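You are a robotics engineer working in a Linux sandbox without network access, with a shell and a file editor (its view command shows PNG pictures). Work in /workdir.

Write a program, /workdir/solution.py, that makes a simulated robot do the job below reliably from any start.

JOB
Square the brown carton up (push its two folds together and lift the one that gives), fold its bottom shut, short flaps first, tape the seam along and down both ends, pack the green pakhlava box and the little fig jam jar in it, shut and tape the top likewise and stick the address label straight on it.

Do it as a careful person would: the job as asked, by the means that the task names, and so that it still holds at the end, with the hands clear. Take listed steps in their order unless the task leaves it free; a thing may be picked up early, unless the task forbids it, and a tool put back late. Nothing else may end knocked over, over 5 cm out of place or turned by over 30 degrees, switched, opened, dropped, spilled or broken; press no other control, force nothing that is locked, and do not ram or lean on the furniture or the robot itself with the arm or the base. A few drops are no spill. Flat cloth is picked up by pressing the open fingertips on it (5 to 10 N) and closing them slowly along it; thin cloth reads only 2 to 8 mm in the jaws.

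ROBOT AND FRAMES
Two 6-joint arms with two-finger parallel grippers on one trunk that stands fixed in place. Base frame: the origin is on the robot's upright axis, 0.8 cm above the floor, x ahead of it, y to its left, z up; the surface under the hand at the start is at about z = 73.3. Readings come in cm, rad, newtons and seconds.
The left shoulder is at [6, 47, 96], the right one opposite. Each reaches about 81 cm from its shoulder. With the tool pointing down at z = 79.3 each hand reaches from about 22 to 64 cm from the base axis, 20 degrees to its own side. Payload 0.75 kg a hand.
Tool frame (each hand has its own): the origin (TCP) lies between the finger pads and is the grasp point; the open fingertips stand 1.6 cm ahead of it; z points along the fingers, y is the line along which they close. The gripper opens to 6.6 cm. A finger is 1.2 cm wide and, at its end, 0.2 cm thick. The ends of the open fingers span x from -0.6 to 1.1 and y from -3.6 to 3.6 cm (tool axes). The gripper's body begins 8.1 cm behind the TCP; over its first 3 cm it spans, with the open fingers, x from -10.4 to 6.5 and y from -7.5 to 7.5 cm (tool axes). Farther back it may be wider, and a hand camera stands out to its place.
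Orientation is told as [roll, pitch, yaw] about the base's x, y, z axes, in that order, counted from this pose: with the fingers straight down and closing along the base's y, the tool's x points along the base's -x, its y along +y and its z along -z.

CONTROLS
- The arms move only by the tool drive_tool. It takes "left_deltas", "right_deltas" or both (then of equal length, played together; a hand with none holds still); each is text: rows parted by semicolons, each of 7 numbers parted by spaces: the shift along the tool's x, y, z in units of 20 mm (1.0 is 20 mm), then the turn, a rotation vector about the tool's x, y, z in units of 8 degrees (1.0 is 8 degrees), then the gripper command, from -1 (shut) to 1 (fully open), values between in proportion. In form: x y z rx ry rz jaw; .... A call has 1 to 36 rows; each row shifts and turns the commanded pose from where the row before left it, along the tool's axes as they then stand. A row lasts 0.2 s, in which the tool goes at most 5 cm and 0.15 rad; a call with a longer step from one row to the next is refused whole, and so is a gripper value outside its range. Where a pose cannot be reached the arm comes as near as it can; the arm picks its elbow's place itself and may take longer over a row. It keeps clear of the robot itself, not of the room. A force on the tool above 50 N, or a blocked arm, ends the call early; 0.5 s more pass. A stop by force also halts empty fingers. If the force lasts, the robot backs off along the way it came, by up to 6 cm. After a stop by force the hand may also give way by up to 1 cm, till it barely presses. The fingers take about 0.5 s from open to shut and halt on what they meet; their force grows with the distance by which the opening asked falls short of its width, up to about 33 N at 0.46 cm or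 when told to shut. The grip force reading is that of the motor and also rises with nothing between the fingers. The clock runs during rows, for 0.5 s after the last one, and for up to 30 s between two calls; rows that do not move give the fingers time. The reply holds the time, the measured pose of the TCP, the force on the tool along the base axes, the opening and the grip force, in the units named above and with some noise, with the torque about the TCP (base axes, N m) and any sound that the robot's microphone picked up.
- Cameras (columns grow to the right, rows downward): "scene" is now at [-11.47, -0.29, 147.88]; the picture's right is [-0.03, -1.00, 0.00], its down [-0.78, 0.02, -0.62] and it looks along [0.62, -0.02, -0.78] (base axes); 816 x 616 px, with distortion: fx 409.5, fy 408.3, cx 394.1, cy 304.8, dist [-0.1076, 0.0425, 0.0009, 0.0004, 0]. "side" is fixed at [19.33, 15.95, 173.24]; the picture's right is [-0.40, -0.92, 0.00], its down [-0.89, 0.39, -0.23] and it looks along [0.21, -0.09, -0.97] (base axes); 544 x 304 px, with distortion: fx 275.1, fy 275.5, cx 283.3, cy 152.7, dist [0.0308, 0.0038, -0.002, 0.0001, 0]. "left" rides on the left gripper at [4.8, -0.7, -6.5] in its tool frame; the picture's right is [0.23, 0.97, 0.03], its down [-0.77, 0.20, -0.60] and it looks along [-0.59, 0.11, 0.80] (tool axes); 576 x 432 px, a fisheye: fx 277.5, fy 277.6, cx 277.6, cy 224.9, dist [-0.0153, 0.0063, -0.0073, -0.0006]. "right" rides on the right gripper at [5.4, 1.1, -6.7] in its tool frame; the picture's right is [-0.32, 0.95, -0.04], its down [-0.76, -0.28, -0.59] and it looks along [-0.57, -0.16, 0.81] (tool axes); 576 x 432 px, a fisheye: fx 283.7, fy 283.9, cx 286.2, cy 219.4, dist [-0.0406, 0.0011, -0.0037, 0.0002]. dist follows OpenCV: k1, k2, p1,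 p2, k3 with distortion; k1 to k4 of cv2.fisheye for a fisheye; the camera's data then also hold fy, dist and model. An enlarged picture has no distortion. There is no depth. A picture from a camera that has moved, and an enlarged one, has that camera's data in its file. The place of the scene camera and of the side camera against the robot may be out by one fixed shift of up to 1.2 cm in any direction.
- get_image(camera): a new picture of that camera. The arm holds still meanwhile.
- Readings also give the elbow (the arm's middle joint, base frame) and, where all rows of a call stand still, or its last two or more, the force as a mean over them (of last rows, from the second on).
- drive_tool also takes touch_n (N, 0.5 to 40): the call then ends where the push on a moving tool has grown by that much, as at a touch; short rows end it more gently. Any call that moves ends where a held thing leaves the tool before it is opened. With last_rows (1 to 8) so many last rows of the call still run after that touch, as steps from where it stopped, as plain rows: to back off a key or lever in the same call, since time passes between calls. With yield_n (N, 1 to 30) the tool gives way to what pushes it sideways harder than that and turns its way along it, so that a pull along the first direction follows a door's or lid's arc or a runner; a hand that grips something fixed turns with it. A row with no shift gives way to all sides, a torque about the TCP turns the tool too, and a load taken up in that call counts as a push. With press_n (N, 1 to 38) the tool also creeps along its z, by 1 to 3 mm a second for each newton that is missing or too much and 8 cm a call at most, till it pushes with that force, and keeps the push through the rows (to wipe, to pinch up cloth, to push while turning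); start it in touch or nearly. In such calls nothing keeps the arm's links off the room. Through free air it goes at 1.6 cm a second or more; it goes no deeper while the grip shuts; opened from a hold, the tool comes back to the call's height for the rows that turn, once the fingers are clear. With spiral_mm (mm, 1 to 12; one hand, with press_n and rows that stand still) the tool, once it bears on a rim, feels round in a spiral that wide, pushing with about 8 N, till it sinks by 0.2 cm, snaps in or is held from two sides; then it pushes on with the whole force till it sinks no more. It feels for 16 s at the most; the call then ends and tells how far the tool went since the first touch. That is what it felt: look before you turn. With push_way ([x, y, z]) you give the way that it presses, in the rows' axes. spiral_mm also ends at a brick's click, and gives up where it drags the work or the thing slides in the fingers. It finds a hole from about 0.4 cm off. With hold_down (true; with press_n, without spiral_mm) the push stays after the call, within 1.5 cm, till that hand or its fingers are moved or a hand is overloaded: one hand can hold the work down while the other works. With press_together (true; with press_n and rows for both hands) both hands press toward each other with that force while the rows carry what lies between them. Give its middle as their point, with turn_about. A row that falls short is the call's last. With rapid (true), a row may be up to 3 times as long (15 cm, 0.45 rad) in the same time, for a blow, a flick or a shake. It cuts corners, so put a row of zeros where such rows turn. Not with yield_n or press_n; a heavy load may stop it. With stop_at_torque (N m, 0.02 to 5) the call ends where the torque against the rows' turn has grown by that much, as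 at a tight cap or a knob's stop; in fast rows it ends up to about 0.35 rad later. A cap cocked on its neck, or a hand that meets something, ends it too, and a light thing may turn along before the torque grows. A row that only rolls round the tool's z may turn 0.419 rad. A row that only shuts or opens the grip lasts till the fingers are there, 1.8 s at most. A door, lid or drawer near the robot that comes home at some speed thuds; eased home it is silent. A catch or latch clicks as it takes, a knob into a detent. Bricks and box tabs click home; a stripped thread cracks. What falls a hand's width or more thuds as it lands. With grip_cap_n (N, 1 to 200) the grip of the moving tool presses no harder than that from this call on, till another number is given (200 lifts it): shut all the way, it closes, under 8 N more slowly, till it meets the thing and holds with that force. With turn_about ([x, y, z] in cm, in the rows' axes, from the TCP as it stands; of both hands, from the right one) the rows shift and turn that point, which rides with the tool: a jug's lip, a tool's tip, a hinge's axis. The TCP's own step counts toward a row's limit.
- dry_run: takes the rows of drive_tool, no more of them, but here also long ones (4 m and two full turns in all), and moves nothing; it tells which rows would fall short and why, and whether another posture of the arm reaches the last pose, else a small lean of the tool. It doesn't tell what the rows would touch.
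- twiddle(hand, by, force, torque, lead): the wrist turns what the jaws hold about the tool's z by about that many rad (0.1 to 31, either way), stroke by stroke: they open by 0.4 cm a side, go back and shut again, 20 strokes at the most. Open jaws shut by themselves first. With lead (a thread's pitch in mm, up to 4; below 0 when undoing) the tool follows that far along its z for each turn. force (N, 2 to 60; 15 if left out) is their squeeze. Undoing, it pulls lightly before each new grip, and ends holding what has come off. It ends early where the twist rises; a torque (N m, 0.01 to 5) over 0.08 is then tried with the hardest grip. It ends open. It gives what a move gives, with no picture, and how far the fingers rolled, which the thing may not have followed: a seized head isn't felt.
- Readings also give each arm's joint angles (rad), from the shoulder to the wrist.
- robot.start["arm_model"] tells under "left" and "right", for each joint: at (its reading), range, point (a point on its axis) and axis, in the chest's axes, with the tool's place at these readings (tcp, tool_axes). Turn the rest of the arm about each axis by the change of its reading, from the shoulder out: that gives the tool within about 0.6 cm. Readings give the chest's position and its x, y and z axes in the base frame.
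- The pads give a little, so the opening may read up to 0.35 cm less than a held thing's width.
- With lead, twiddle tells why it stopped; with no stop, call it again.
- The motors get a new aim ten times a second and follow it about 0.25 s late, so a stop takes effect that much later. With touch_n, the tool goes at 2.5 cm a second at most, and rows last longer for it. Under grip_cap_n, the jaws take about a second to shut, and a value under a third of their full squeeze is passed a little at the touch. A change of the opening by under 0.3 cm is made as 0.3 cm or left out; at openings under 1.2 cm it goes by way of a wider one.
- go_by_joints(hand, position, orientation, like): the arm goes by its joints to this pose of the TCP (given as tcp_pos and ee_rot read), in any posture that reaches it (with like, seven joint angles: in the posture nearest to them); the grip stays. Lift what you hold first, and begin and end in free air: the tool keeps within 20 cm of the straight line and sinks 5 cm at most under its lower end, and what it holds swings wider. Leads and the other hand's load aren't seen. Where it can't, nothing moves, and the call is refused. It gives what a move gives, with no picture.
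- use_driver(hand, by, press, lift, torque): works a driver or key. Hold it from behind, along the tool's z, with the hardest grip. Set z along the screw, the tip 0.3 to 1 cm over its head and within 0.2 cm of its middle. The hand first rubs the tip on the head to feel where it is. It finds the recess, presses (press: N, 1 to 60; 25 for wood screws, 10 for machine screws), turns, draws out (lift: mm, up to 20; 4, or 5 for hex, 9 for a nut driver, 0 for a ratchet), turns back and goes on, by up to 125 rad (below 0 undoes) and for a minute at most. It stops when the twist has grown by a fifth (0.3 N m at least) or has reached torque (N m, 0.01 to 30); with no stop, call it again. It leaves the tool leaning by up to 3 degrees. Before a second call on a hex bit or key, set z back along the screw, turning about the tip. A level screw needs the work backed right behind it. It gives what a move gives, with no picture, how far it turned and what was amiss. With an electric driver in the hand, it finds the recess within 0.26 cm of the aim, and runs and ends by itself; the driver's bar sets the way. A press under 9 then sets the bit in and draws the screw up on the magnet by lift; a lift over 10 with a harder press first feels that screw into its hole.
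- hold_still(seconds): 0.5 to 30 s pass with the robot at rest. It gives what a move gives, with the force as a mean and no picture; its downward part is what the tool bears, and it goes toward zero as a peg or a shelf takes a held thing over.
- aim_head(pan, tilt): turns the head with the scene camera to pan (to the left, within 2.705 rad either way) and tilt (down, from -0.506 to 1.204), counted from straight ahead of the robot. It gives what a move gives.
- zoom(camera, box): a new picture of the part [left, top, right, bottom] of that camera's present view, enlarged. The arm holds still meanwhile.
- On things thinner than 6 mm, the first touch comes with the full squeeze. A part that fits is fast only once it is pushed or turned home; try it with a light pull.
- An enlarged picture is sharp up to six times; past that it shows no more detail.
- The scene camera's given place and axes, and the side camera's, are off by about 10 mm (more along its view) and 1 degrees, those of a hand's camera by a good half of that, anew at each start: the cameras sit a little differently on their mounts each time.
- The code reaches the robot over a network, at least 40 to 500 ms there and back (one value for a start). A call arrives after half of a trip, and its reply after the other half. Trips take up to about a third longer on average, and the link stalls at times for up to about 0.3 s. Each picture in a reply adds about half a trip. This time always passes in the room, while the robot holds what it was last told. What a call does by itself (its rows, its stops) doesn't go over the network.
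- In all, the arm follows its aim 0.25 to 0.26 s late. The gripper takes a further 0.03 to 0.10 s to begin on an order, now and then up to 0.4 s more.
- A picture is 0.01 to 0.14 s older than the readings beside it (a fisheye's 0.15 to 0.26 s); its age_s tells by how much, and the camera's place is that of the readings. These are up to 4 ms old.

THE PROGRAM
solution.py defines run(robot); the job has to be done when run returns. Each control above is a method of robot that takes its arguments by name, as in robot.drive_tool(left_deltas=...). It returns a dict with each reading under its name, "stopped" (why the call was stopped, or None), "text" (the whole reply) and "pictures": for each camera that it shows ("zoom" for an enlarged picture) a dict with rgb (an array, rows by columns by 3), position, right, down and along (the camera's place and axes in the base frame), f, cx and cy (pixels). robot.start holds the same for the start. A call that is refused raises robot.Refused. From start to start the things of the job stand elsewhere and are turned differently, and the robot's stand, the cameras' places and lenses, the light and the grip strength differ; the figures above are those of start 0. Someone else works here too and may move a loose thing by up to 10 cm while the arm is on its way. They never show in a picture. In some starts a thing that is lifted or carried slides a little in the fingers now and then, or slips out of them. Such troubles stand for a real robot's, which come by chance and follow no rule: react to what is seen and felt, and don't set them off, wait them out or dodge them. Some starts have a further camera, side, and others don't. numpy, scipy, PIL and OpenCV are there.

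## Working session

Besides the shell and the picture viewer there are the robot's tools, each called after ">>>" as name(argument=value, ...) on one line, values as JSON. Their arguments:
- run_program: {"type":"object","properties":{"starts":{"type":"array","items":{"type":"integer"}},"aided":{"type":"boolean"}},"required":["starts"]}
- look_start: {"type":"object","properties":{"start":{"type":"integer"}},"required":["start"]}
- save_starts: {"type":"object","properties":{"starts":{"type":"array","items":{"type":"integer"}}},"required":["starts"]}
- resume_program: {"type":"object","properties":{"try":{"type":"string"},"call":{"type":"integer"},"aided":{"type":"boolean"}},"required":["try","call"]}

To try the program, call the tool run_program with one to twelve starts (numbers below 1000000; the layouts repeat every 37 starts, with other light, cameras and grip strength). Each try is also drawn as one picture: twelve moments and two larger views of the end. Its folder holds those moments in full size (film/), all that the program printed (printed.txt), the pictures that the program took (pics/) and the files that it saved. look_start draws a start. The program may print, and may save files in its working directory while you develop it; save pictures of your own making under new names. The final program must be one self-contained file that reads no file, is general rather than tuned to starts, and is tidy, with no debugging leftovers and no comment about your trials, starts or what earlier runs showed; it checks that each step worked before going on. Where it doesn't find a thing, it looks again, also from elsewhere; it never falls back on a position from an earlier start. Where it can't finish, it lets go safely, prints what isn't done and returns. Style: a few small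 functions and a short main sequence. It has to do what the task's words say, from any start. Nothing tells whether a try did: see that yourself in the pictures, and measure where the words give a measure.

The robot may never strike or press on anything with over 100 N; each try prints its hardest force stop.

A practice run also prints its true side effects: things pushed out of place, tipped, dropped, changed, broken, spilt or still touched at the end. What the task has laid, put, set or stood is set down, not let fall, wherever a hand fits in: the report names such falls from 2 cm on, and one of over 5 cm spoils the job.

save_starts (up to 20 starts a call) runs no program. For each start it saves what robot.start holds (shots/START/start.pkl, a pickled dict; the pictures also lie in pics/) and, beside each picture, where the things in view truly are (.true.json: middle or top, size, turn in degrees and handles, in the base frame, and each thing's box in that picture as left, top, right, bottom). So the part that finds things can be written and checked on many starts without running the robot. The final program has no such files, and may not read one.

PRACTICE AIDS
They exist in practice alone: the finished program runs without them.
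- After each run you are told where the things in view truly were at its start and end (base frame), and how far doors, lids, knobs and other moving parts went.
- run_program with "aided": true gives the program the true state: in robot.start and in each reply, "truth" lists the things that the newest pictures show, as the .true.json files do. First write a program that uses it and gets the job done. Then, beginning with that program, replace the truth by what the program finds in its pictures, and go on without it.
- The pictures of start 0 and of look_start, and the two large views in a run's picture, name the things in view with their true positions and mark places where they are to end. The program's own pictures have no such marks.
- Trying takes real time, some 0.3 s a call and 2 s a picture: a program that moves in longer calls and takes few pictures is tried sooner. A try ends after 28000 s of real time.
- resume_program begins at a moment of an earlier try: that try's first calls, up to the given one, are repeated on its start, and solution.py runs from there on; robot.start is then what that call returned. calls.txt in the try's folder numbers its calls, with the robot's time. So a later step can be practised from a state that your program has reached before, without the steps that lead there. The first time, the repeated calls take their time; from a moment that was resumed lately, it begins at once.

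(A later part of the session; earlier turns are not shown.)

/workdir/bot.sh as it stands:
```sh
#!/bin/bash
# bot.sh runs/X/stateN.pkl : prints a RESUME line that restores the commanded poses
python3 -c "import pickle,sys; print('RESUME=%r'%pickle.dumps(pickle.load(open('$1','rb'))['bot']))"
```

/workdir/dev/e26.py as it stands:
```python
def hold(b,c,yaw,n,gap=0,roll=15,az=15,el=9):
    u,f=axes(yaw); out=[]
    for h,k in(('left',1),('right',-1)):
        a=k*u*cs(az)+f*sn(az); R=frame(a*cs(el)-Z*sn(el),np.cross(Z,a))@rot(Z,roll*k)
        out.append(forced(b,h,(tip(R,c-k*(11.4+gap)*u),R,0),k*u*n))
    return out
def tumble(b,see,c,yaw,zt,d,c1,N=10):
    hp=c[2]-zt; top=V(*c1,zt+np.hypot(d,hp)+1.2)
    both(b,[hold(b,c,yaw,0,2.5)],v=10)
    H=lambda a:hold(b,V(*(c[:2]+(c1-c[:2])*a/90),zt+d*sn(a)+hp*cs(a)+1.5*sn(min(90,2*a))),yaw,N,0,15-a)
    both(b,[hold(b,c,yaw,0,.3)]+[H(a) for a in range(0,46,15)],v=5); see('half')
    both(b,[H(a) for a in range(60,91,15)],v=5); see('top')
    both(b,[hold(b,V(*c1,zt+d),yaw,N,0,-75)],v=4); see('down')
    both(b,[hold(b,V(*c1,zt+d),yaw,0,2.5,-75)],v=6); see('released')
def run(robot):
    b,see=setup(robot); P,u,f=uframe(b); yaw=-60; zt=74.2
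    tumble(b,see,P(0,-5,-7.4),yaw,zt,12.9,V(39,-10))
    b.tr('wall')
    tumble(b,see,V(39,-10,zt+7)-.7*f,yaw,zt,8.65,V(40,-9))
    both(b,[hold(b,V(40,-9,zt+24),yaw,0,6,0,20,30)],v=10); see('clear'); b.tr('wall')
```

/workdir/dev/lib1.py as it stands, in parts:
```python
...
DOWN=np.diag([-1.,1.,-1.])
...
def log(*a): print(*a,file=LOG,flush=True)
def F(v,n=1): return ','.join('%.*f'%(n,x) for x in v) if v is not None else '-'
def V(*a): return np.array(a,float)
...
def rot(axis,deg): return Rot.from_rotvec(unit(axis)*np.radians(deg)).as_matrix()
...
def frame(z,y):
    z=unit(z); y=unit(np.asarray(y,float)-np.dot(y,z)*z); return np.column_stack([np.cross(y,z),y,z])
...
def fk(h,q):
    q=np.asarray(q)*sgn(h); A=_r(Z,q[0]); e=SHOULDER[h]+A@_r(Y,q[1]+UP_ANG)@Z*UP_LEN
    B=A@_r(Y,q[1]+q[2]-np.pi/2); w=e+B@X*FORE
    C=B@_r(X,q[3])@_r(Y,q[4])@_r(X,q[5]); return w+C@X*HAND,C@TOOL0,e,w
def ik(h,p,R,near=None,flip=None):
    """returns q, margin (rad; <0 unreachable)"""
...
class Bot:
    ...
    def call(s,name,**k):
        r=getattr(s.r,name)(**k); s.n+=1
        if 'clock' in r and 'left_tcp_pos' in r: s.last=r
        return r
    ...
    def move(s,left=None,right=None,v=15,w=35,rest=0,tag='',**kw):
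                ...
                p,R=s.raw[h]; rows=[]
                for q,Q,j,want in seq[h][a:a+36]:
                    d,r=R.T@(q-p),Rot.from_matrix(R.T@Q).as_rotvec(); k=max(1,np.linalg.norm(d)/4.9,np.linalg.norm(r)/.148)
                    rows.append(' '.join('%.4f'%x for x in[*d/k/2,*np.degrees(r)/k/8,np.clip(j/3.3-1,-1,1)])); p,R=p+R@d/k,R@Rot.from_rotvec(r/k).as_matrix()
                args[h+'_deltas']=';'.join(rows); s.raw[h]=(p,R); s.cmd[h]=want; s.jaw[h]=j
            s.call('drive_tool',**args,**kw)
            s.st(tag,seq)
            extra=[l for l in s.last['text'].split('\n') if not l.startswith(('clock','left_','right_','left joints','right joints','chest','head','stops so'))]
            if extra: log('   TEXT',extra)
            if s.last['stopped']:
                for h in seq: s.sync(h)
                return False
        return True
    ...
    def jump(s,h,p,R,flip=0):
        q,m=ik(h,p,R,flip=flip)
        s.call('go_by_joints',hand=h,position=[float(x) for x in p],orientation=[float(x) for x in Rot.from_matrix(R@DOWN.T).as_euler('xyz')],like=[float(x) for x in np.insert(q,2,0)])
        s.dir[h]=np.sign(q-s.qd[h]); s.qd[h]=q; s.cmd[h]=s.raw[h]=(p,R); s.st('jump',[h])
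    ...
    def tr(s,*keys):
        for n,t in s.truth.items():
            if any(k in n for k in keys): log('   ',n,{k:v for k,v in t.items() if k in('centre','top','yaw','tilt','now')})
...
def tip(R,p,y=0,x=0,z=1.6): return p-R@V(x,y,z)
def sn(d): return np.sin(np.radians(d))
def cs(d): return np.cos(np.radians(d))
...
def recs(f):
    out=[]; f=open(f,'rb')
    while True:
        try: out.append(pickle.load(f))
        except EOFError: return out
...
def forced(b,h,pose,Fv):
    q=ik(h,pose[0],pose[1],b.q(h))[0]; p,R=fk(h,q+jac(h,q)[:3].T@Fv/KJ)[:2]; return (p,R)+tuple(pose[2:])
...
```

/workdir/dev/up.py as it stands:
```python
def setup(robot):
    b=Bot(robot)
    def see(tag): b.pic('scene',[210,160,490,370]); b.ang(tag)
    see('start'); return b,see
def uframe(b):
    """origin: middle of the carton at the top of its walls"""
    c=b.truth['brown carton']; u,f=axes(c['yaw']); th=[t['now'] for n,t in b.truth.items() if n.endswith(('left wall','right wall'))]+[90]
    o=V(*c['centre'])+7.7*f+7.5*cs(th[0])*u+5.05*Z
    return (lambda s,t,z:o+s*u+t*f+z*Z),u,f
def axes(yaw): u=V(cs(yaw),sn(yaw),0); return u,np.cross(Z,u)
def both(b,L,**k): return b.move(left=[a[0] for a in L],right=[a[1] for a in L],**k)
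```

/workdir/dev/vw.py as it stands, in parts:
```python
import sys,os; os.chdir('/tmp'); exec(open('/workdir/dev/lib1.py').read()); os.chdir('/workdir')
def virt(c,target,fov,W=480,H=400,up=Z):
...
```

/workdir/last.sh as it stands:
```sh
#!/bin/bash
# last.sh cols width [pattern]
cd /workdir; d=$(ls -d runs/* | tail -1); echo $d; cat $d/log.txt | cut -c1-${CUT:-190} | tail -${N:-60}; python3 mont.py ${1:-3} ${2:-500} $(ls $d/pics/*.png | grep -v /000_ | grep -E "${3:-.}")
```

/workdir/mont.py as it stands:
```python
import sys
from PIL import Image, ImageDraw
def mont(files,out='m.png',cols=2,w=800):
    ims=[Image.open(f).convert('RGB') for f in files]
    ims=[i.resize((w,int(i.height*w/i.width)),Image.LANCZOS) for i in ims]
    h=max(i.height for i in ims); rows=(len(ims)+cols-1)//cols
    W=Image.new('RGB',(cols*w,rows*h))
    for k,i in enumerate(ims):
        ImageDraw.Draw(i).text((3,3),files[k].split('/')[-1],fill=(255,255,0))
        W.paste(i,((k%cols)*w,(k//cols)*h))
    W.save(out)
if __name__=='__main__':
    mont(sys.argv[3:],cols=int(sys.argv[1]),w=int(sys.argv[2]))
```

View /workdir/m.png

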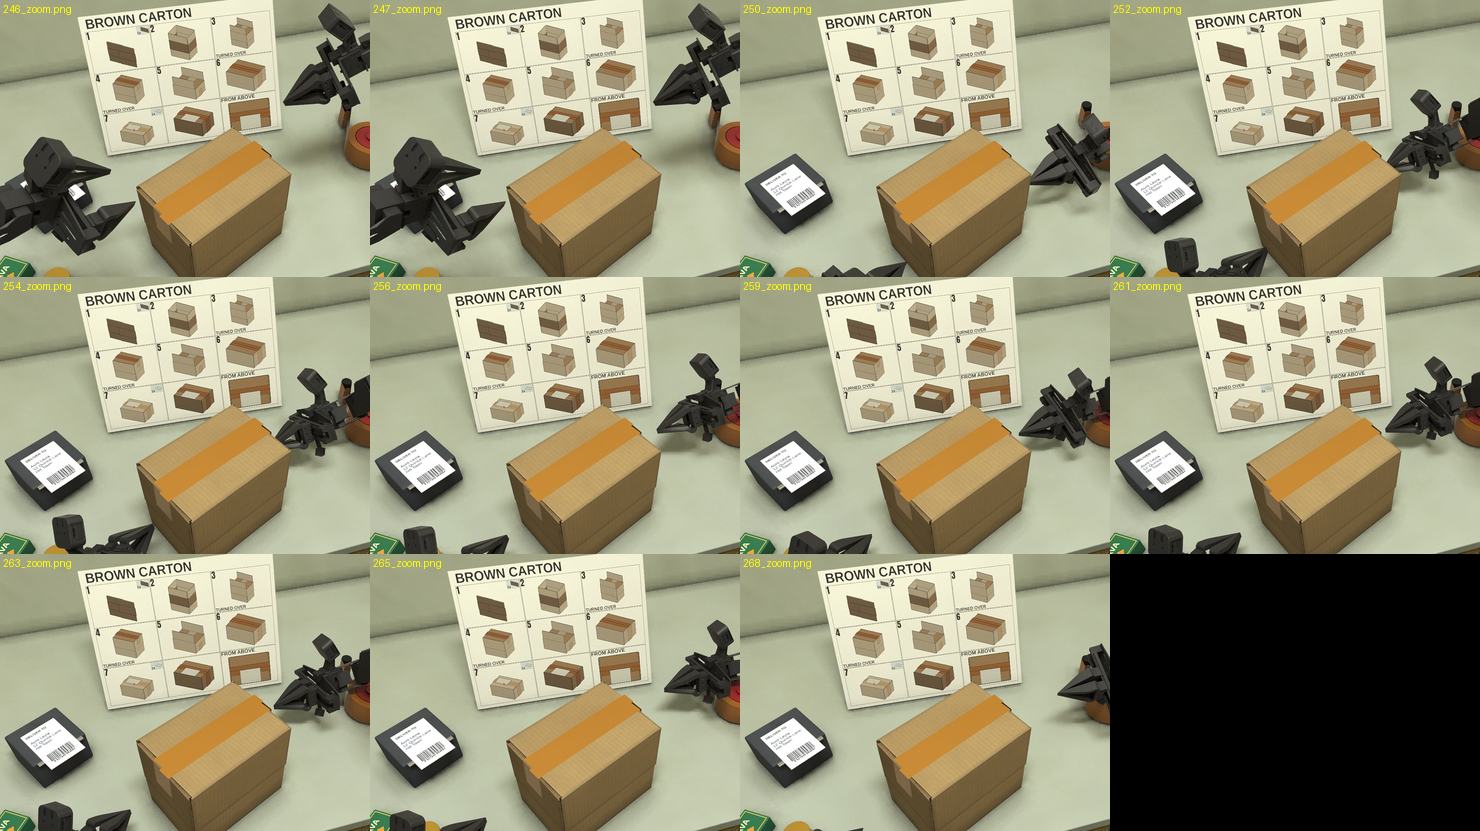

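```bash
cd /workdir
python3 - <<'EOF'
s=open('/workdir/dev/lib1.py').read()
s=s.replace("            if extra: log('   TEXT',extra)\n","            if extra: log('   TEXT',extra)\n            if 'out of reach' in s.last['text']: raise SystemError('short')\n")
open('/workdir/dev/lib1.py','w').write(s)
EOF
cat > dev/e28.py <<'EOF'
def run(robot):
    b=Bot(robot); rng=np.random.default_rng(0); out=[]
    b.move(left=(V(35,55,105),DOWN),right=(V(35,-55,105),DOWN))
    for i in range(260):
        h='left' if i%3 else 'right'; k=1 if h=='left' else -1
        for _ in range(1000):
            az=-k*rng.uniform(10,110); el=rng.uniform(0,80); a=V(cs(az),sn(az),0); R=frame(a*cs(el)-Z*sn(el),np.cross(Z,a))@rot(Z,rng.uniform(-90,90))
            if i%2: p0=V(rng.uniform(15,32),k*rng.uniform(0,35),104); p1=p0-V(0,0,28)
            else: p0=V(46,k*rng.uniform(-5,35),rng.uniform(76,112)); p1=p0-V(40,0,0)
            if max(ik(h,p0,R,flip=f)[1] for f in(0,1))>.1: break
        p,Q=b.raw[h]; rows=[]
        for g in(p0,p1):
            rows.append(' '.join('%.4f'%x for x in[*Q.T@(g-p)/2,*np.degrees(Rot.from_matrix(Q.T@R).as_rotvec())/8,-1])); p,Q=g,R
        t=b.call('dry_run',**{h+'_deltas':';'.join(rows)})['text']; out.append((h,p0,p1,R,t))
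        if i<8: log(h,p0,p1,t)
    pickle.dump(out,open('dry.pkl','wb'))
EOF
cat dev/lib1.py dev/up.py dev/e28.py > solution.py; python3 dev/fake.py 3; python3 mont.py 2 700 start0/pics/000_side.png shots/3/pics/000_scene.png
```

```text
fake ok
```

View /workdir/m.png

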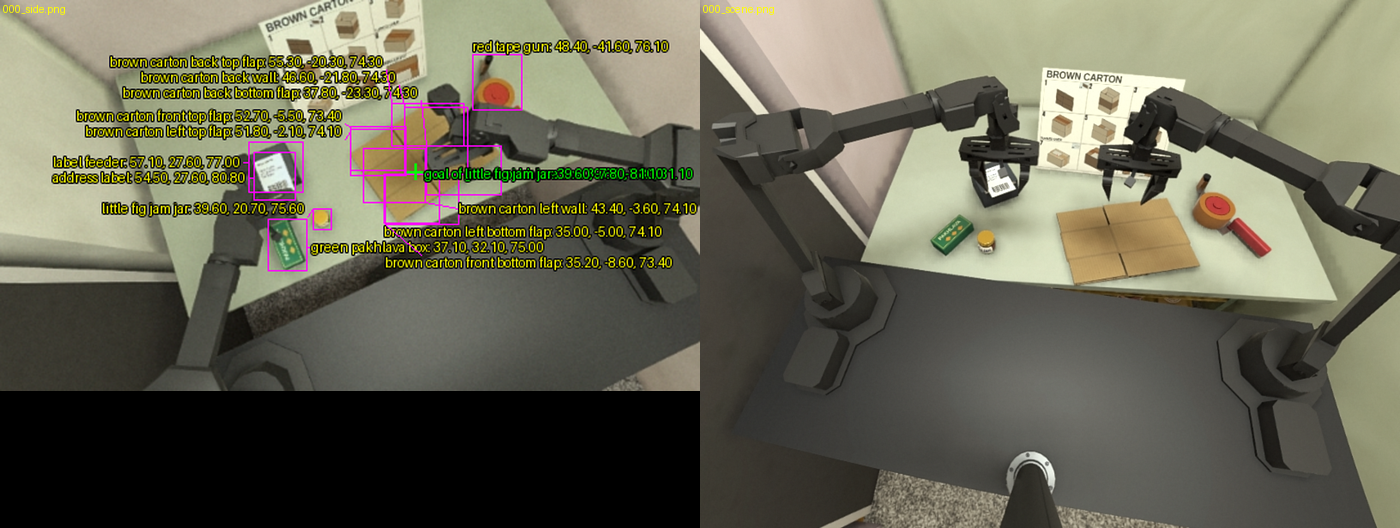

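```bash
cd /tmp/fake && cat > /tmp/body.py <<'EOF'
exec(open('/workdir/dev/lib1.py').read())
import itertools,glob,re
def box(x,y,d): return [V(a,b,1.6-c) for a in np.linspace(*x,3) for b in np.linspace(*y,5) for c in np.linspace(*d,3)]
parts={'rail':box((-2.1,2.1),(-7.4,7.4),(8.75,11.3)),'cube':box((4.6,6.2),(-1.6,1.6),(8,10.4)),'motor':box((-3.3,1.5),(-2.5,2.5),(11.3,14.6)),'brk':box((-10.4,-6),(-2.1,2.1),(11.7,15.6)),'wrist':box((-2.9,2.9),(-2.9,2.9),(14.6,23))}
for d in sorted(glob.glob('/workdir/runs/0[1-4]*')):
    try: L=open(d+'/log.txt').read().split('\n'); RC=recs(d+'/rec.pkl')
    except Exception: continue
    for i,l in enumerate(L):
        if "robot's body" in l and 'TEXT' in l:
            h='left' if 'left hand out' in l else 'right'; n=int(L[i-1].split()[0])
            r=[r for r in RC if r[0]==n and r[2]==h][0][-1]; q=np.delete(r[h+'_joint angles'],2); p,R,e,w=fk(h,q)
            dist=lambda P:np.hypot(np.maximum(P[...,0]-18,0),np.maximum(P[...,2]-83.3,0)).min()
            print(d[-12:],n,h[0],'w',F(w),{k:round(float(dist(p+np.array(v)@R.T)),1) for k,v in parts.items()},'wc %.1f'%dist(w))
EOF
python3 /tmp/body.py | cut -c1-150 | tail -30
```

```text
s/015_start3 14 l w 7.6,17.0,93.4 {'rail': 3.7, 'cube': 0.0, 'motor': 5.2, 'brk': 12.4, 'wrist': 5.0} wc 10.1
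s/022_start3 33 l w 15.6,17.4,90.1 {'rail': 0.0, 'cube': 0.2, 'motor': 1.0, 'brk': 8.2, 'wrist': 1.2} wc 6.8
s/042_start3 5 l w 12.9,15.3,97.5 {'rail': 7.0, 'cube': 13.6, 'motor': 7.0, 'brk': 0.6, 'wrist': 8.7} wc 14.2
s/044_start3 14 l w 15.1,12.4,93.4 {'rail': 1.9, 'cube': 10.6, 'motor': 3.5, 'brk': 0.0, 'wrist': 4.1} wc 10.1
s/044_start3 16 l w 15.1,12.3,93.4 {'rail': 1.9, 'cube': 10.6, 'motor': 3.5, 'brk': 0.0, 'wrist': 4.1} wc 10.1
s/049_start3 2 l w 12.7,16.0,88.8 {'rail': 0.0, 'cube': 1.6, 'motor': 1.7, 'brk': 9.0, 'wrist': 0.8} wc 5.5
s/049_start3 3 l w 12.8,15.8,88.7 {'rail': 0.0, 'cube': 1.7, 'motor': 1.7, 'brk': 9.0, 'wrist': 0.8} wc 5.4
s/049_start3 11 l w 17.4,21.7,85.1 {'rail': 1.1, 'cube': 5.5, 'motor': 2.3, 'brk': 7.0, 'wrist': 0.0} wc 1.8
s/049_start3 12 l w 17.4,21.7,85.1 {'rail': 1.1, 'cube': 5.5, 'motor': 2.3, 'brk': 7.0, 'wrist': 0.0} wc 1.8
s/049_start3 14 l w 17.8,21.9,85.1 {'rail': 1.5, 'cube': 4.9, 'motor': 2.6, 'brk': 8.1, 'wrist': 0.0} wc 1.8
s/049_start3 16 l w 17.8,21.9,85.1 {'rail': 1.5, 'cube': 4.8, 'motor': 2.6, 'brk': 8.1, 'wrist': 0.0} wc 1.8
s/049_start3 20 l w 10.8,20.1,90.4 {'rail': 0.0, 'cube': 0.2, 'motor': 2.1, 'brk': 9.2, 'wrist': 1.6} wc 7.1
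```

```bash
cd /workdir && sed -i 's/az=15,el=9/az=15,el=11/; s/a=k\*u\*cs(az)+f\*sn(az)/a=k*u*cs(az)-k*f*sn(az)/; s/zt+7)/zt+7.7)/; s/39,-10/41,-10/; s/40,-9/42,-9/' dev/e26.py && cat dev/lib1.py dev/up.py dev/e26.py > solution.py; ./bot.sh runs/045_start3/state13.pkl >> solution.py; python3 dev/fake.py 3 runs/045_start3/state13.pkl
```

```text
fake ok
```

>>> resume_program(try="045_start3", call=193, aided=true)

```text
start 3: the program ran to its end; ended at 342 s after 21 calls; force stops 0; side effects: none; picture: runs/050_start3/film.png
truly, at the start (base frame, cm): brown carton middle [39.1, -11.7, 74.3], turned -72.0 degrees; green pakhlava box middle [34.1, 31.5, 75.9], turned -30.0 degrees; brown carton inside top [34.8, -13.1, 82.0], turned -72.0 degrees; little fig jam jar middle [32.5, 20.8, 76.7], turned -97.0 degrees; address label middle [51.8, 21.5, 81.7], turned -56.0 degrees; brown carton left bottom flap middle [29.9, -10.9, 75.0], turned to 0.0 degrees (shut 90.0, open 0.0); brown carton left wall middle [38.0, -8.4, 75.0], turned to 2.0 degrees (shut 90.0, open 0.0); brown carton front bottom flap middle [30.6, -14.4, 74.3], turned to 0.0 degrees (shut 90.0, open 0.0); brown carton left top flap middle [46.1, -5.8, 75.0], turned to 0.0 degrees (shut 90.0, open 0.0); brown carton front top flap middle [47.5, -9.0, 74.3], turned to 0.0 degrees (shut 90.0, open 0.0); brown carton back bottom flap middle [35.2, -28.7, 75.2], turned to 0.0 degrees (shut 90.0, open 0.0); brown carton back wall middle [43.6, -26.0, 75.2], turned to 178.0 degrees (shut 90.0, open 0.0); label feeder middle [54.0, 22.9, 77.9], turned -56.0 degrees; brown carton back top flap middle [52.1, -23.3, 75.2], turned to 0.0 degrees (shut 90.0, open 0.0)
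truly, at the end (base frame, cm): brown carton middle [39.8, -8.9, 89.7], turned -63.0 degrees; green pakhlava box middle [34.1, 31.5, 75.9], turned -30.0 degrees; little fig jam jar middle [32.5, 20.8, 76.7], turned -97.0 degrees; address label middle [51.8, 21.5, 81.7], turned -56.0 degrees; brown carton left wall middle [34.8, 0.8, 82.0], turned to 87.5 degrees (shut 90.0, open 0.0); brown carton right wall middle [45.0, -19.1, 82.0], turned to 87.5 degrees (shut 90.0, open 0.0); brown carton left bottom flap middle [40.7, -0.5, 82.2], turned to 89.9 degrees (shut 90.0, open 0.0); brown carton left top flap middle [27.3, -3.1, 82.0], turned to 1.1 degrees (shut 90.0, open 0.0); brown carton right bottom flap middle [47.4, -13.6, 81.9], turned to 89.9 degrees (shut 90.0, open 0.0); brown carton right top flap middle [37.4, -23.0, 82.0], turned to 0.0 degrees (shut 90.0, open 0.0); brown carton front bottom flap middle [44.3, -6.6, 85.9], turned to 90.2 degrees (shut 90.0, open 0.0); brown carton front top flap middle [31.8, -12.9, 89.6], turned to 0.8 degrees (shut 90.0, open 0.0); brown carton back bottom flap middle [44.6, -7.2, 78.2], turned to 90.2 degrees (shut 90.0, open 0.0); brown carton back wall middle [40.0, -9.4, 74.3], turned to 92.5 degrees (shut 90.0, open 0.0); red tape gun middle [52.4, -50.6, 77.1], turned 37.0 degrees; brown carton back top flap middle [32.1, -13.5, 74.4], turned to 1.1 degrees (shut 90.0, open 0.0)
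truly, parts that move: brown carton left bottom flap turns from 90 (shut) to 0 (open) degrees: 0 at the start, 0 to 89.9 on the way, 89.9 at the end; brown carton left wall turns from 90 (shut) to 0 (open) degrees: 2 at the start, 2 to 87.6 on the way, 87.5 at the end; brown carton front bottom flap turns from 90 (shut) to 0 (open) degrees: 0 at the start, 0 to 90.2 on the way, 90.2 at the end; brown carton left top flap turns from 90 (shut) to 0 (open) degrees: 0 at the start, 0 to 1.1 on the way, 1.1 at the end; brown carton front top flap turns from 90 (shut) to 0 (open) degrees: 0 at the start, 0 to 0.8 on the way, 0.8 at the end; brown carton back bottom flap turns from 90 (shut) to 0 (open) degrees: 0 at the start, 0 to 90.2 on the way, 90.2 at the end; brown carton back wall turns from 90 (shut) to 0 (open) degrees: 178 at the start, 92.4 to 178 on the way, 92.5 at the end; brown carton back top flap turns from 90 (shut) to 0 (open) degrees: 0 at the start, 0 to 1.5 on the way, 1.1 at the end
```

```bash
cd /workdir && N=60 CUT=160 ./last.sh 4 330
```

```text
runs/050_start3
  1 TRUTH start 31.7,-12.7,86.8 -60.0 90 bb=90 bf=90 bl=89 br=89 tb=1 tf=0 tl=1 wb=92 wl=87 wr=87
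2  l p 26.8,2.1,84.8 e -0.0,0.2,0.0 F -2,4,4 w 0.0
2  r p 41.5,-25.3,84.7 e -0.1,-0.1,-0.1 F -6,1,4 w 0.0
3  l p 31.9,0.8,92.2 e 0.0,0.5,-0.8 F -5,7,-8 w 0.0
3  r p 43.2,-22.1,92.4 e 1.5,-2.2,-0.0 F 3,-7,-5 w 0.0
  4 TRUTH half 38.6,-10.1,95.9 -62.0 161 bb=90 bf=90 bl=89 br=89 tb=1 tf=0 tl=1 wb=92 wl=87 wr=87
5  l p 35.3,1.6,89.2 e 0.2,0.6,-0.4 F -9,14,4 w 0.0
5  r p 46.6,-21.3,88.9 e 1.7,-2.7,-0.0 F -4,-10,2 w 0.0
  6 TRUTH top 44.1,-8.4,91.0 -65.0 155 bb=90 bf=90 bl=89 br=89 tb=1 tf=0 tl=1 wb=92 wl=87 wr=87
7  l p 35.7,1.8,88.2 e 0.6,0.8,0.1 F -13,22,10 w 0.0
7  r p 47.0,-21.1,88.4 e 2.0,-2.5,1.0 F -2,-10,10 w 0.0
  8 TRUTH down 44.4,-8.1,90.3 -65.0 154 bb=90 bf=90 bl=89 br=89 tb=1 tf=0 tl=1 wb=92 wl=87 wr=87
9  l p 33.8,3.7,87.3 e 0.1,0.1,-0.1 F 5,-6,-7 w 0.0
9  r p 48.3,-23.7,87.4 e -0.0,-0.2,0.0 F -9,-0,4 w 0.0
  10 TRUTH released 38.1,-10.6,89.7 -64.0 180 bb=90 bf=90 bl=89 br=89 tb=1 tf=0 tl=1 wb=92 wl=87 wr=87
    brown carton left wall {'centre': [33.4, -0.8, 82.0], 'now': 87.6}
    brown carton right wall {'centre': [43.2, -20.9, 82.0], 'now': 87.6}
    brown carton back wall {'centre': [38.4, -11.1, 74.3], 'now': 92.4}
11  l p 33.2,3.4,82.3 e 0.1,0.2,0.1 F -3,3,4 w 0.0
11  r p 47.8,-24.1,82.2 e 0.0,-0.1,-0.0 F -6,-1,5 w 0.0
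12  l p 35.3,1.8,87.5 e 0.1,0.5,-0.8 F 2,3,-9 w 0.0
12  r p 46.9,-20.9,87.5 e 1.8,-2.6,-0.1 F 4,-7,-7 w 0.0
  13 TRUTH half 38.0,-10.8,94.2 -64.0 168 bb=90 bf=90 bl=89 br=89 tb=1 tf=0 tl=1 wb=92 wl=87 wr=87
14  l p 36.2,2.6,84.9 e 0.1,0.7,-0.5 F -8,13,5 w 0.0
14  r p 47.7,-20.3,84.8 e 1.9,-2.8,0.1 F -4,-10,3 w 0.0
  15 TRUTH top 43.7,-7.5,92.3 -64.0 149 bb=90 bf=90 bl=89 br=89 tb=1 tf=0 tl=1 wb=92 wl=87 wr=87
16  l p 36.4,2.7,83.4 e 0.3,0.8,-0.5 F -7,12,5 w 0.0
16  r p 47.8,-20.3,83.2 e 2.0,-2.8,-0.0 F -5,-10,4 w 0.0
  17 TRUTH down 43.9,-7.4,90.7 -65.0 149 bb=90 bf=90 bl=89 br=89 tb=1 tf=0 tl=1 wb=92 wl=87 wr=87
18  l p 34.8,4.7,83.1 e 0.1,0.2,-0.1 F 2,-6,-8 w 0.0
18  r p 49.3,-22.6,83.2 e -0.0,-0.1,0.0 F -8,-1,4 w 0.0
  19 TRUTH released 39.8,-8.9,89.7 -63.0 180 bb=90 bf=90 bl=89 br=89 tb=1 tf=0 tl=1 wb=92 wl=87 wr=87
20  l p 33.2,7.6,98.8 e 0.1,0.2,-0.2 F 2,-0,-5 w 0.0
20  r p 51.0,-25.6,98.9 e 0.0,-0.2,-0.1 F 1,0,-4 w 0.0
  21 TRUTH clear 39.8,-8.9,89.7 -63.0 180 bb=90 bf=90 bl=89 br=89 tb=1 tf=0 tl=1 wb=92 wl=87 wr=87
    brown carton left wall {'centre': [34.8, 0.8, 82.0], 'now': 87.5}
    brown carton right wall {'centre': [45.0, -19.1, 82.0], 'now': 87.5}
    brown carton back wall {'centre': [40.0, -9.4, 74.3], 'now': 92.5}
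```

View /workdir/m.png

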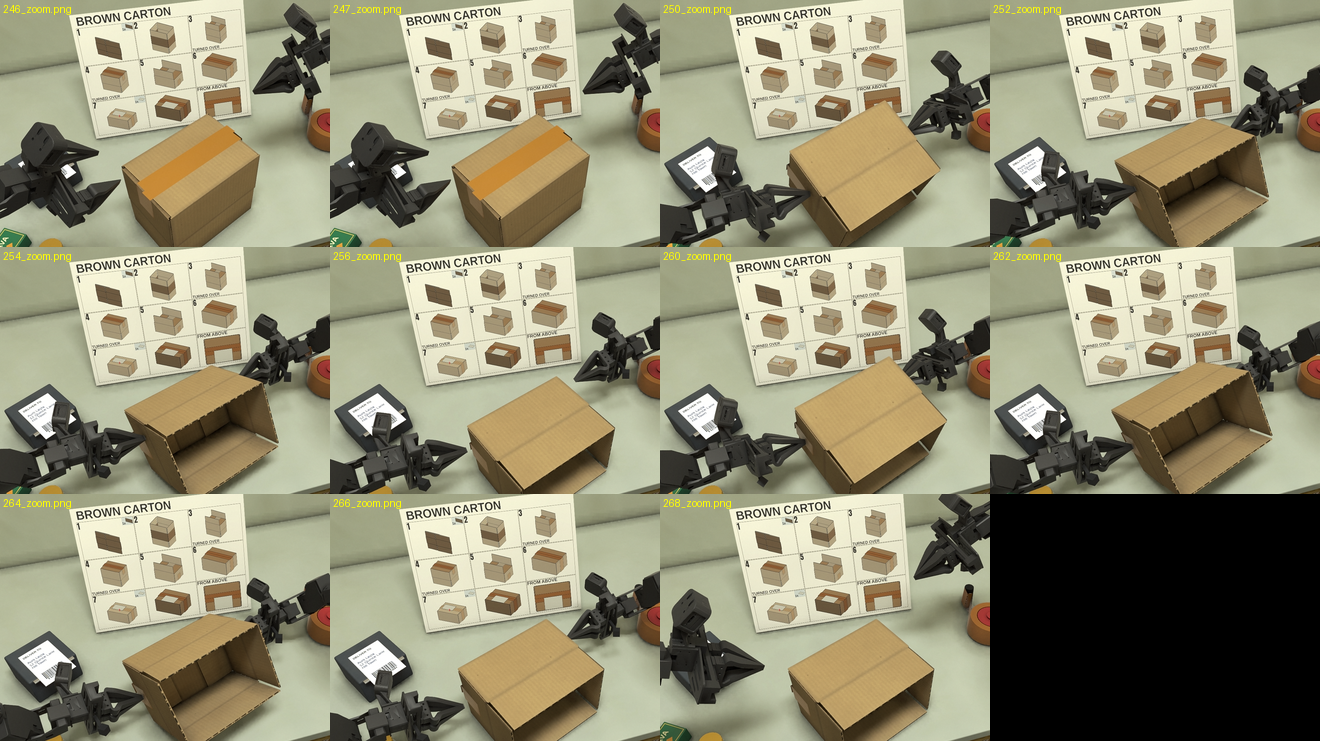

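```bash
cd /workdir && cat > dev/e26.py <<'EOF'
def hold(b,c,yaw,n,gap=0,roll=45,az=15,el=11):
    u,f=axes(yaw); out=[]
    for h,k in(('left',1),('right',-1)):
        a=k*u*cs(az)-k*f*sn(az); R=frame(a*cs(el)-Z*sn(el),np.cross(Z,a))@rot(Z,roll*k)
        out.append(forced(b,h,(tip(R,c-k*(11.4+gap)*u),R,0),k*u*n))
    return out
def tumble(b,see,c,yaw,zt,d,c1,N=10):
    hp=c[2]-zt
    both(b,[hold(b,c,yaw,0,2.5)],v=10)
    H=lambda a:hold(b,V(*(c[:2]+(c1-c[:2])*a/90),zt+d*sn(a)+hp*cs(a)+2),yaw,N,0,45-a)
    both(b,[hold(b,c,yaw,0,.3),hold(b,c,yaw,N)]+[H(a) for a in range(0,46,15)],v=5); see('half')
    both(b,[H(a) for a in range(60,91,15)],v=5); see('top')
    both(b,[hold(b,V(*c1,zt+d-.3),yaw,N,0,-45)],v=4); see('down')
    both(b,[hold(b,V(*c1,zt+d),yaw,0,2.5,-45)],v=6); see('released')
def run(robot):
    b,see=setup(robot); yaw=-63; u,f=axes(yaw); zt=74.2; c=V(39.9,-9.15,zt+7.9)-2.45*f
    b.jump('right',*hold(b,c+10*Z,yaw,0,4)[1][:2],flip=1)
    tumble(b,see,c,yaw,zt,7.9,V(40,-9))
    both(b,[hold(b,V(40,-9,zt+26),yaw,0,5,0,15,30)],v=10); see('clear'); b.tr('wall')
EOF
cat dev/lib1.py dev/up.py dev/e26.py > solution.py; ./bot.sh runs/050_start3/state21.pkl >> solution.py; python3 dev/fake.py 3 runs/050_start3/state21.pkl; tail -1 runs/050_start3/calls.txt
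```

```text
fake ok
214 342.0 s zoom
```

>>> resume_program(try="050_start3", call=214, aided=true)

```text
start 3: the program ran to its end; ended at 362 s after 13 calls; force stops 0; side effects: none; picture: runs/051_start3/film.png
truly, at the start (base frame, cm): brown carton middle [39.1, -11.7, 74.3], turned -72.0 degrees; green pakhlava box middle [34.1, 31.5, 75.9], turned -30.0 degrees; brown carton inside top [34.8, -13.1, 82.0], turned -72.0 degrees; little fig jam jar middle [32.5, 20.8, 76.7], turned -97.0 degrees; address label middle [51.8, 21.5, 81.7], turned -56.0 degrees; brown carton left bottom flap middle [29.9, -10.9, 75.0], turned to 0.0 degrees (shut 90.0, open 0.0); brown carton left wall middle [38.0, -8.4, 75.0], turned to 2.0 degrees (shut 90.0, open 0.0); brown carton front bottom flap middle [30.6, -14.4, 74.3], turned to 0.0 degrees (shut 90.0, open 0.0); brown carton left top flap middle [46.1, -5.8, 75.0], turned to 0.0 degrees (shut 90.0, open 0.0); brown carton front top flap middle [47.5, -9.0, 74.3], turned to 0.0 degrees (shut 90.0, open 0.0); brown carton back bottom flap middle [35.2, -28.7, 75.2], turned to 0.0 degrees (shut 90.0, open 0.0); brown carton back wall middle [43.6, -26.0, 75.2], turned to 178.0 degrees (shut 90.0, open 0.0); label feeder middle [54.0, 22.9, 77.9], turned -56.0 degrees; brown carton back top flap middle [52.1, -23.3, 75.2], turned to 0.0 degrees (shut 90.0, open 0.0)
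truly, at the end (base frame, cm): brown carton middle [46.6, -4.2, 79.4], turned -62.0 degrees; green pakhlava box middle [34.1, 31.5, 75.9], turned -30.0 degrees; little fig jam jar middle [32.5, 20.8, 76.7], turned -97.0 degrees; address label middle [51.8, 21.5, 81.7], turned -56.0 degrees; brown carton left top flap middle [34.8, 1.8, 87.9], turned to 1.1 degrees (shut 90.0, open 0.0); brown carton right top flap middle [45.2, -17.9, 87.9], turned to 0.0 degrees (shut 90.0, open 0.0); brown carton front top flap middle [46.6, -4.2, 88.3], turned to 0.8 degrees (shut 90.0, open 0.0); brown carton left wall middle [34.7, 1.9, 79.4], turned to 87.5 degrees (shut 90.0, open 0.0); brown carton right wall middle [45.2, -17.9, 79.4], turned to 87.5 degrees (shut 90.0, open 0.0); brown carton back top flap middle [33.4, -11.8, 88.3], turned to 1.1 degrees (shut 90.0, open 0.0); brown carton left bottom flap middle [36.7, -1.4, 74.7], turned to 89.8 degrees (shut 90.0, open 0.0); brown carton right bottom flap middle [43.3, -14.6, 74.7], turned to 89.8 degrees (shut 90.0, open 0.0); brown carton back wall middle [33.3, -11.9, 79.4], turned to 92.5 degrees (shut 90.0, open 0.0); brown carton front bottom flap middle [43.2, -5.9, 74.3], turned to 90.1 degrees (shut 90.0, open 0.0); brown carton back bottom flap middle [36.7, -10.1, 74.3], turned to 90.1 degrees (shut 90.0, open 0.0); red tape gun middle [52.4, -50.6, 77.1], turned 37.0 degrees
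truly, parts that move: brown carton left bottom flap turns from 90 (shut) to 0 (open) degrees: 0 at the start, 0 to 89.9 on the way, 89.8 at the end; brown carton left wall turns from 90 (shut) to 0 (open) degrees: 2 at the start, 2 to 87.6 on the way, 87.5 at the end; brown carton front bottom flap turns from 90 (shut) to 0 (open) degrees: 0 at the start, 0 to 90.2 on the way, 90.1 at the end; brown carton left top flap turns from 90 (shut) to 0 (open) degrees: 0 at the start, 0 to 1.1 on the way, 1.1 at the end; brown carton front top flap turns from 90 (shut) to 0 (open) degrees: 0 at the start, 0 to 0.8 on the way, 0.8 at the end; brown carton back bottom flap turns from 90 (shut) to 0 (open) degrees: 0 at the start, 0 to 90.2 on the way, 90.1 at the end; brown carton back wall turns from 90 (shut) to 0 (open) degrees: 178 at the start, 92.4 to 178 on the way, 92.5 at the end; brown carton back top flap turns from 90 (shut) to 0 (open) degrees: 0 at the start, 0 to 1.5 on the way, 1.1 at the end
```

```bash
cd /workdir && N=60 CUT=160 ./last.sh 4 330
```

```text
runs/051_start3
  1 TRUTH start 39.8,-8.9,89.7 -63.0 180 bb=90 bf=90 bl=89 br=89 tb=1 tf=0 tl=1 wb=92 wl=87 wr=87
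2 jump r p 45.1,-25.4,92.1 e 0.0,0.1,-0.3 F 1,1,2 w 0.0
3  l p 31.2,3.8,82.6 e 0.1,0.2,0.2 F -2,2,5 w 0.0
3  r p 44.3,-24.2,82.5 e -0.0,-0.0,0.1 F -6,-1,5 w 0.0
4  l p 33.5,2.2,87.8 e 0.1,0.6,-0.5 F 2,2,-8 w 0.0
4  r p 43.7,-21.0,87.6 e 1.4,-2.1,-0.1 F 4,-8,-6 w 0.0
  5 TRUTH half 45.0,-6.1,91.6 -63.0 136 bb=90 bf=90 bl=89 br=89 tb=1 tf=0 tl=1 wb=92 wl=87 wr=87
6  l p 34.7,2.9,84.7 e 0.2,0.7,-0.4 F -7,12,5 w 0.0
6  r p 45.0,-20.4,84.3 e 1.6,-2.2,-0.2 F -3,-9,2 w 0.0
  7 TRUTH top 47.2,-4.8,82.7 -63.0 94 bb=90 bf=90 bl=89 br=89 tb=1 tf=0 tl=1 wb=92 wl=87 wr=87
8  l p 34.8,2.9,82.5 e 0.2,0.7,-0.4 F -7,11,6 w 0.0
8  r p 45.1,-20.3,82.1 e 1.8,-2.2,-0.0 F -1,-10,4 w 0.0
  9 TRUTH down 47.3,-4.7,80.3 -62.0 92 bb=90 bf=90 bl=89 br=89 tb=1 tf=0 tl=1 wb=92 wl=87 wr=87
10  l p 33.4,5.1,82.3 e 0.0,0.2,-0.1 F 4,-4,-8 w 0.0
10  r p 46.7,-23.0,82.2 e 0.1,-0.1,-0.2 F -8,-1,5 w 0.0
  11 TRUTH released 46.6,-4.2,79.4 -62.0 90 bb=90 bf=90 bl=89 br=89 tb=1 tf=0 tl=1 wb=92 wl=87 wr=87
12  l p 32.5,7.2,101.1 e 0.2,0.2,0.1 F 2,-0,-5 w 0.0
12  r p 47.8,-25.0,100.8 e 0.1,-0.0,-0.2 F 0,1,-6 w 0.0
  13 TRUTH clear 46.6,-4.2,79.4 -62.0 90 bb=90 bf=90 bl=89 br=89 tb=1 tf=0 tl=1 wb=92 wl=87 wr=87
    brown carton left wall {'centre': [34.7, 1.9, 79.4], 'now': 87.5}
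    brown carton right wall {'centre': [45.2, -17.9, 79.4], 'now': 87.5}
    brown carton back wall {'centre': [33.3, -11.9, 79.4], 'now': 92.5}
```

View /workdir/m.png

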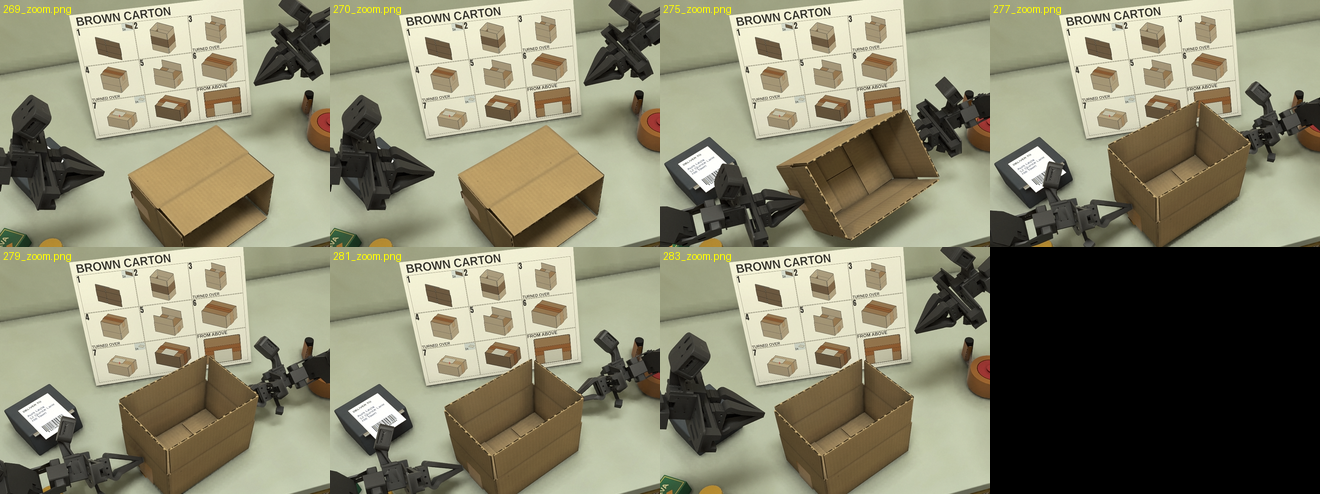

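```bash
cd /workdir; cat dev/e12.py dev/e16.py; tail -1 runs/051_start3/calls.txt
```

```text
def run(robot):
    b,see=setup(robot); P,u,f=uframe(b)
    def sh(phi,r=4.2,up=0):
        out=[]
        for k in(1,-1):
            R=frame(k*u*cs(52)-Z*sn(52),k*f); out.append((tip(R,P(k*(-11.2+r*sn(phi)),0,-.3+r*cs(phi)+up)),R,0))
        return out
    b.move(left=(b.cmd['left'][0]+8*Z,),right=(b.cmd['right'][0]+10*Z,rot(Z,-20)@b.cmd['right'][1]))
    L,R=sh(30,up=4); b.jump('left',*L[:2]); b.jump('right',*R[:2])
    for end,dwell in((95,0),(135,0),(135,30)):
        both(b,[sh(a) for a in np.arange(45,end+1,10)],v=5); see('at %d'%end)
        if dwell: b.call('hold_still',seconds=dwell)
        both(b,[sh(90),sh(30,up=2)],v=8,rest=4); see('back')
def run(robot):
    b,see=setup(robot); P,u,f=uframe(b)
    def pose(k,s,t,z,e=50,w=0):
        R=frame(k*u*cs(e)-Z*sn(e),k*f); return tip(R,P(s,t,z)),R,w
    def lf(phi,r=5.8,gap=0): return [pose(k,0,k*(7.9+gap-r*sn(phi)),.6+r*cs(phi),50) for k in(1,-1)]
    both(b,[(lf(28,gap=1)[0],lf(50,gap=1)[1])],v=8)
    bias={'left':-1.5*f,'right':.5*f}
    for a,c in((40,65),(50,72),(60,78),(70,82),(80,86),(90,90),(90,90)):
        T={'left':lf(a)[0],'right':lf(c)[1]}
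        b.move(**{h:(T[h][0]+bias[h],)+T[h][1:] for h in T},v=4)
        for h in T: bias[h]=bias[h]+T[h][0]-b.pose(h)[0]
        if a==60: see('60')
    b.call('hold_still',seconds=8); see('held'); P,u,f=uframe(b)
    both(b,[(pose(1,0,3.5,4),pose(-1,0,-3.5,4)),(pose(1,-2,3,8),pose(-1,4,-3,9))],v=6); see('up'); P,u,f=uframe(b)
    b.move(left=[pose(1,-8,0,8,55,6)],right=pose(-1,14,-5,12,50))
    b.move(left=[forced(b,'left',pose(1,-8,0,.6,55,6),-14*Z)],v=6); see('held')
    p,R=gat(V(0,0,0),V(51.8,-50,77.1),rot(Z,33))
    b.jump('right',p+22*Z,R); b.move(right=[(p+8*Z,R,6)]); b.move(right=(p,R,6),v=6); b.move(right=(None,None,0),rest=4); b.load['right']=.5; b.move(right=(p+25*Z,),v=12)
    b.move(right=b.jpath('right',*gat(RO,P(17,0,2),use(-u))),v=24,w=40); see('gun'); b.pic('left'); b.pic('side')
227 361.5 s zoom
```

```bash
cd /workdir && cat > dev/top.py <<'EOF'
def tframe(b):
    c=b.truth['brown carton']; u,f=axes(c['yaw']); o=V(*c['centre'])-7.7*f+7.5*cs(87.5)*u+5.05*Z
    return (lambda s,t,z:o+s*u+t*f+z*Z),u,f
def steps(b,L,bias=None,v=5):
    bias=bias or {'left':0*X,'right':0*X}
    for a in L:
        T=dict(zip(('left','right'),a))
        b.move(**{h:(T[h][0]+bias[h],)+T[h][1:] for h in T},v=v)
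        for h in T:
            e=bias[h]+T[h][0]-b.pose(h)[0]; bias[h]=e*min(1,4/np.linalg.norm(e))
    return bias
EOF
cat > dev/e29.py <<'EOF'
def run(robot):
    b,see=setup(robot); P,u,f=tframe(b)
    def pose(k,s,t,z,e=50,w=0):
        R=frame(k*u*cs(e)-Z*sn(e),k*f); return tip(R,P(s,t,z)),R,w
    fl=lambda phi,r=5.3,gap=0,up=0:[pose(k,0,k*(7.3-gap+r*sn(phi)),r*cs(phi)+up,65) for k in(1,-1)]
    L,R=fl(0,gap=2,up=6); b.jump('left',*L[:2]); b.jump('right',*R[:2])
    both(b,[fl(0,gap=1.5)],v=8); steps(b,[fl(a) for a in(10,20,30,35)]); b.call('hold_still',seconds=4); see('flaring')
    both(b,[fl(0),fl(0,up=6)],v=8); see('flared'); P,u,f=tframe(b)
    sh=lambda phi,r=6,gap=0,up=0:[pose(k,k*(-11.4-gap+r*sn(phi)),0,r*cs(phi)+up,55) for k in(1,-1)]
    both(b,[sh(0,gap=2,up=5),sh(0,gap=1.5)],v=12); steps(b,[sh(a) for a in(15,35,55,75,95,115,115)]); b.call('hold_still',seconds=8); see('short')
    both(b,[sh(85),sh(50),sh(45,up=7)],v=8); see('short back'); P,u,f=tframe(b)
    lf=lambda phi,r=5.8,gap=0,up=0:[pose(k,0,k*(8.1+gap-r*sn(phi)),.6+r*cs(phi)+up,55) for k in(1,-1)]
    both(b,[lf(-20,gap=2,up=5),lf(-20,gap=1.5)],v=12); see('ready'); bias=None
    for A in((-5,5,15),(25,35),(50,60),(75,90,90)): bias=steps(b,[lf(a) for a in A],bias); see('long %d'%A[-1])
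EOF
cat dev/lib1.py dev/up.py dev/top.py dev/e29.py > solution.py; ./bot.sh runs/051_start3/state13.pkl >> solution.py; python3 dev/fake.py 3 runs/051_start3/state13.pkl
```

```text
UNREACHABLE  left 1 [46.08 -4.08 97.2 ] [ 0.88  0.89  0.51  0.09  1.31 -0.21] -0.033768100184161653
FAKE FAILED SystemError('reach') [(192, 'run'), (173, 'both'), (74, 'move')]
```

```bash
cd /workdir && sed -i 's/r\*cs(phi)+up,65)/r*cs(phi)+up,56)/' dev/e29.py && cat dev/lib1.py dev/up.py dev/top.py dev/e29.py > solution.py; ./bot.sh runs/051_start3/state13.pkl >> solution.py; python3 dev/fake.py 3 runs/051_start3/state13.pkl
```

```text
fake ok
```

```bash
cd /workdir && sed -i 's/r=5.3/r=5.8/' dev/e29.py && cat dev/lib1.py dev/up.py dev/top.py dev/e29.py > solution.py; ./bot.sh runs/051_start3/state13.pkl >> solution.py; python3 dev/fake.py 3 runs/051_start3/state13.pkl
```

```text
fake ok
```

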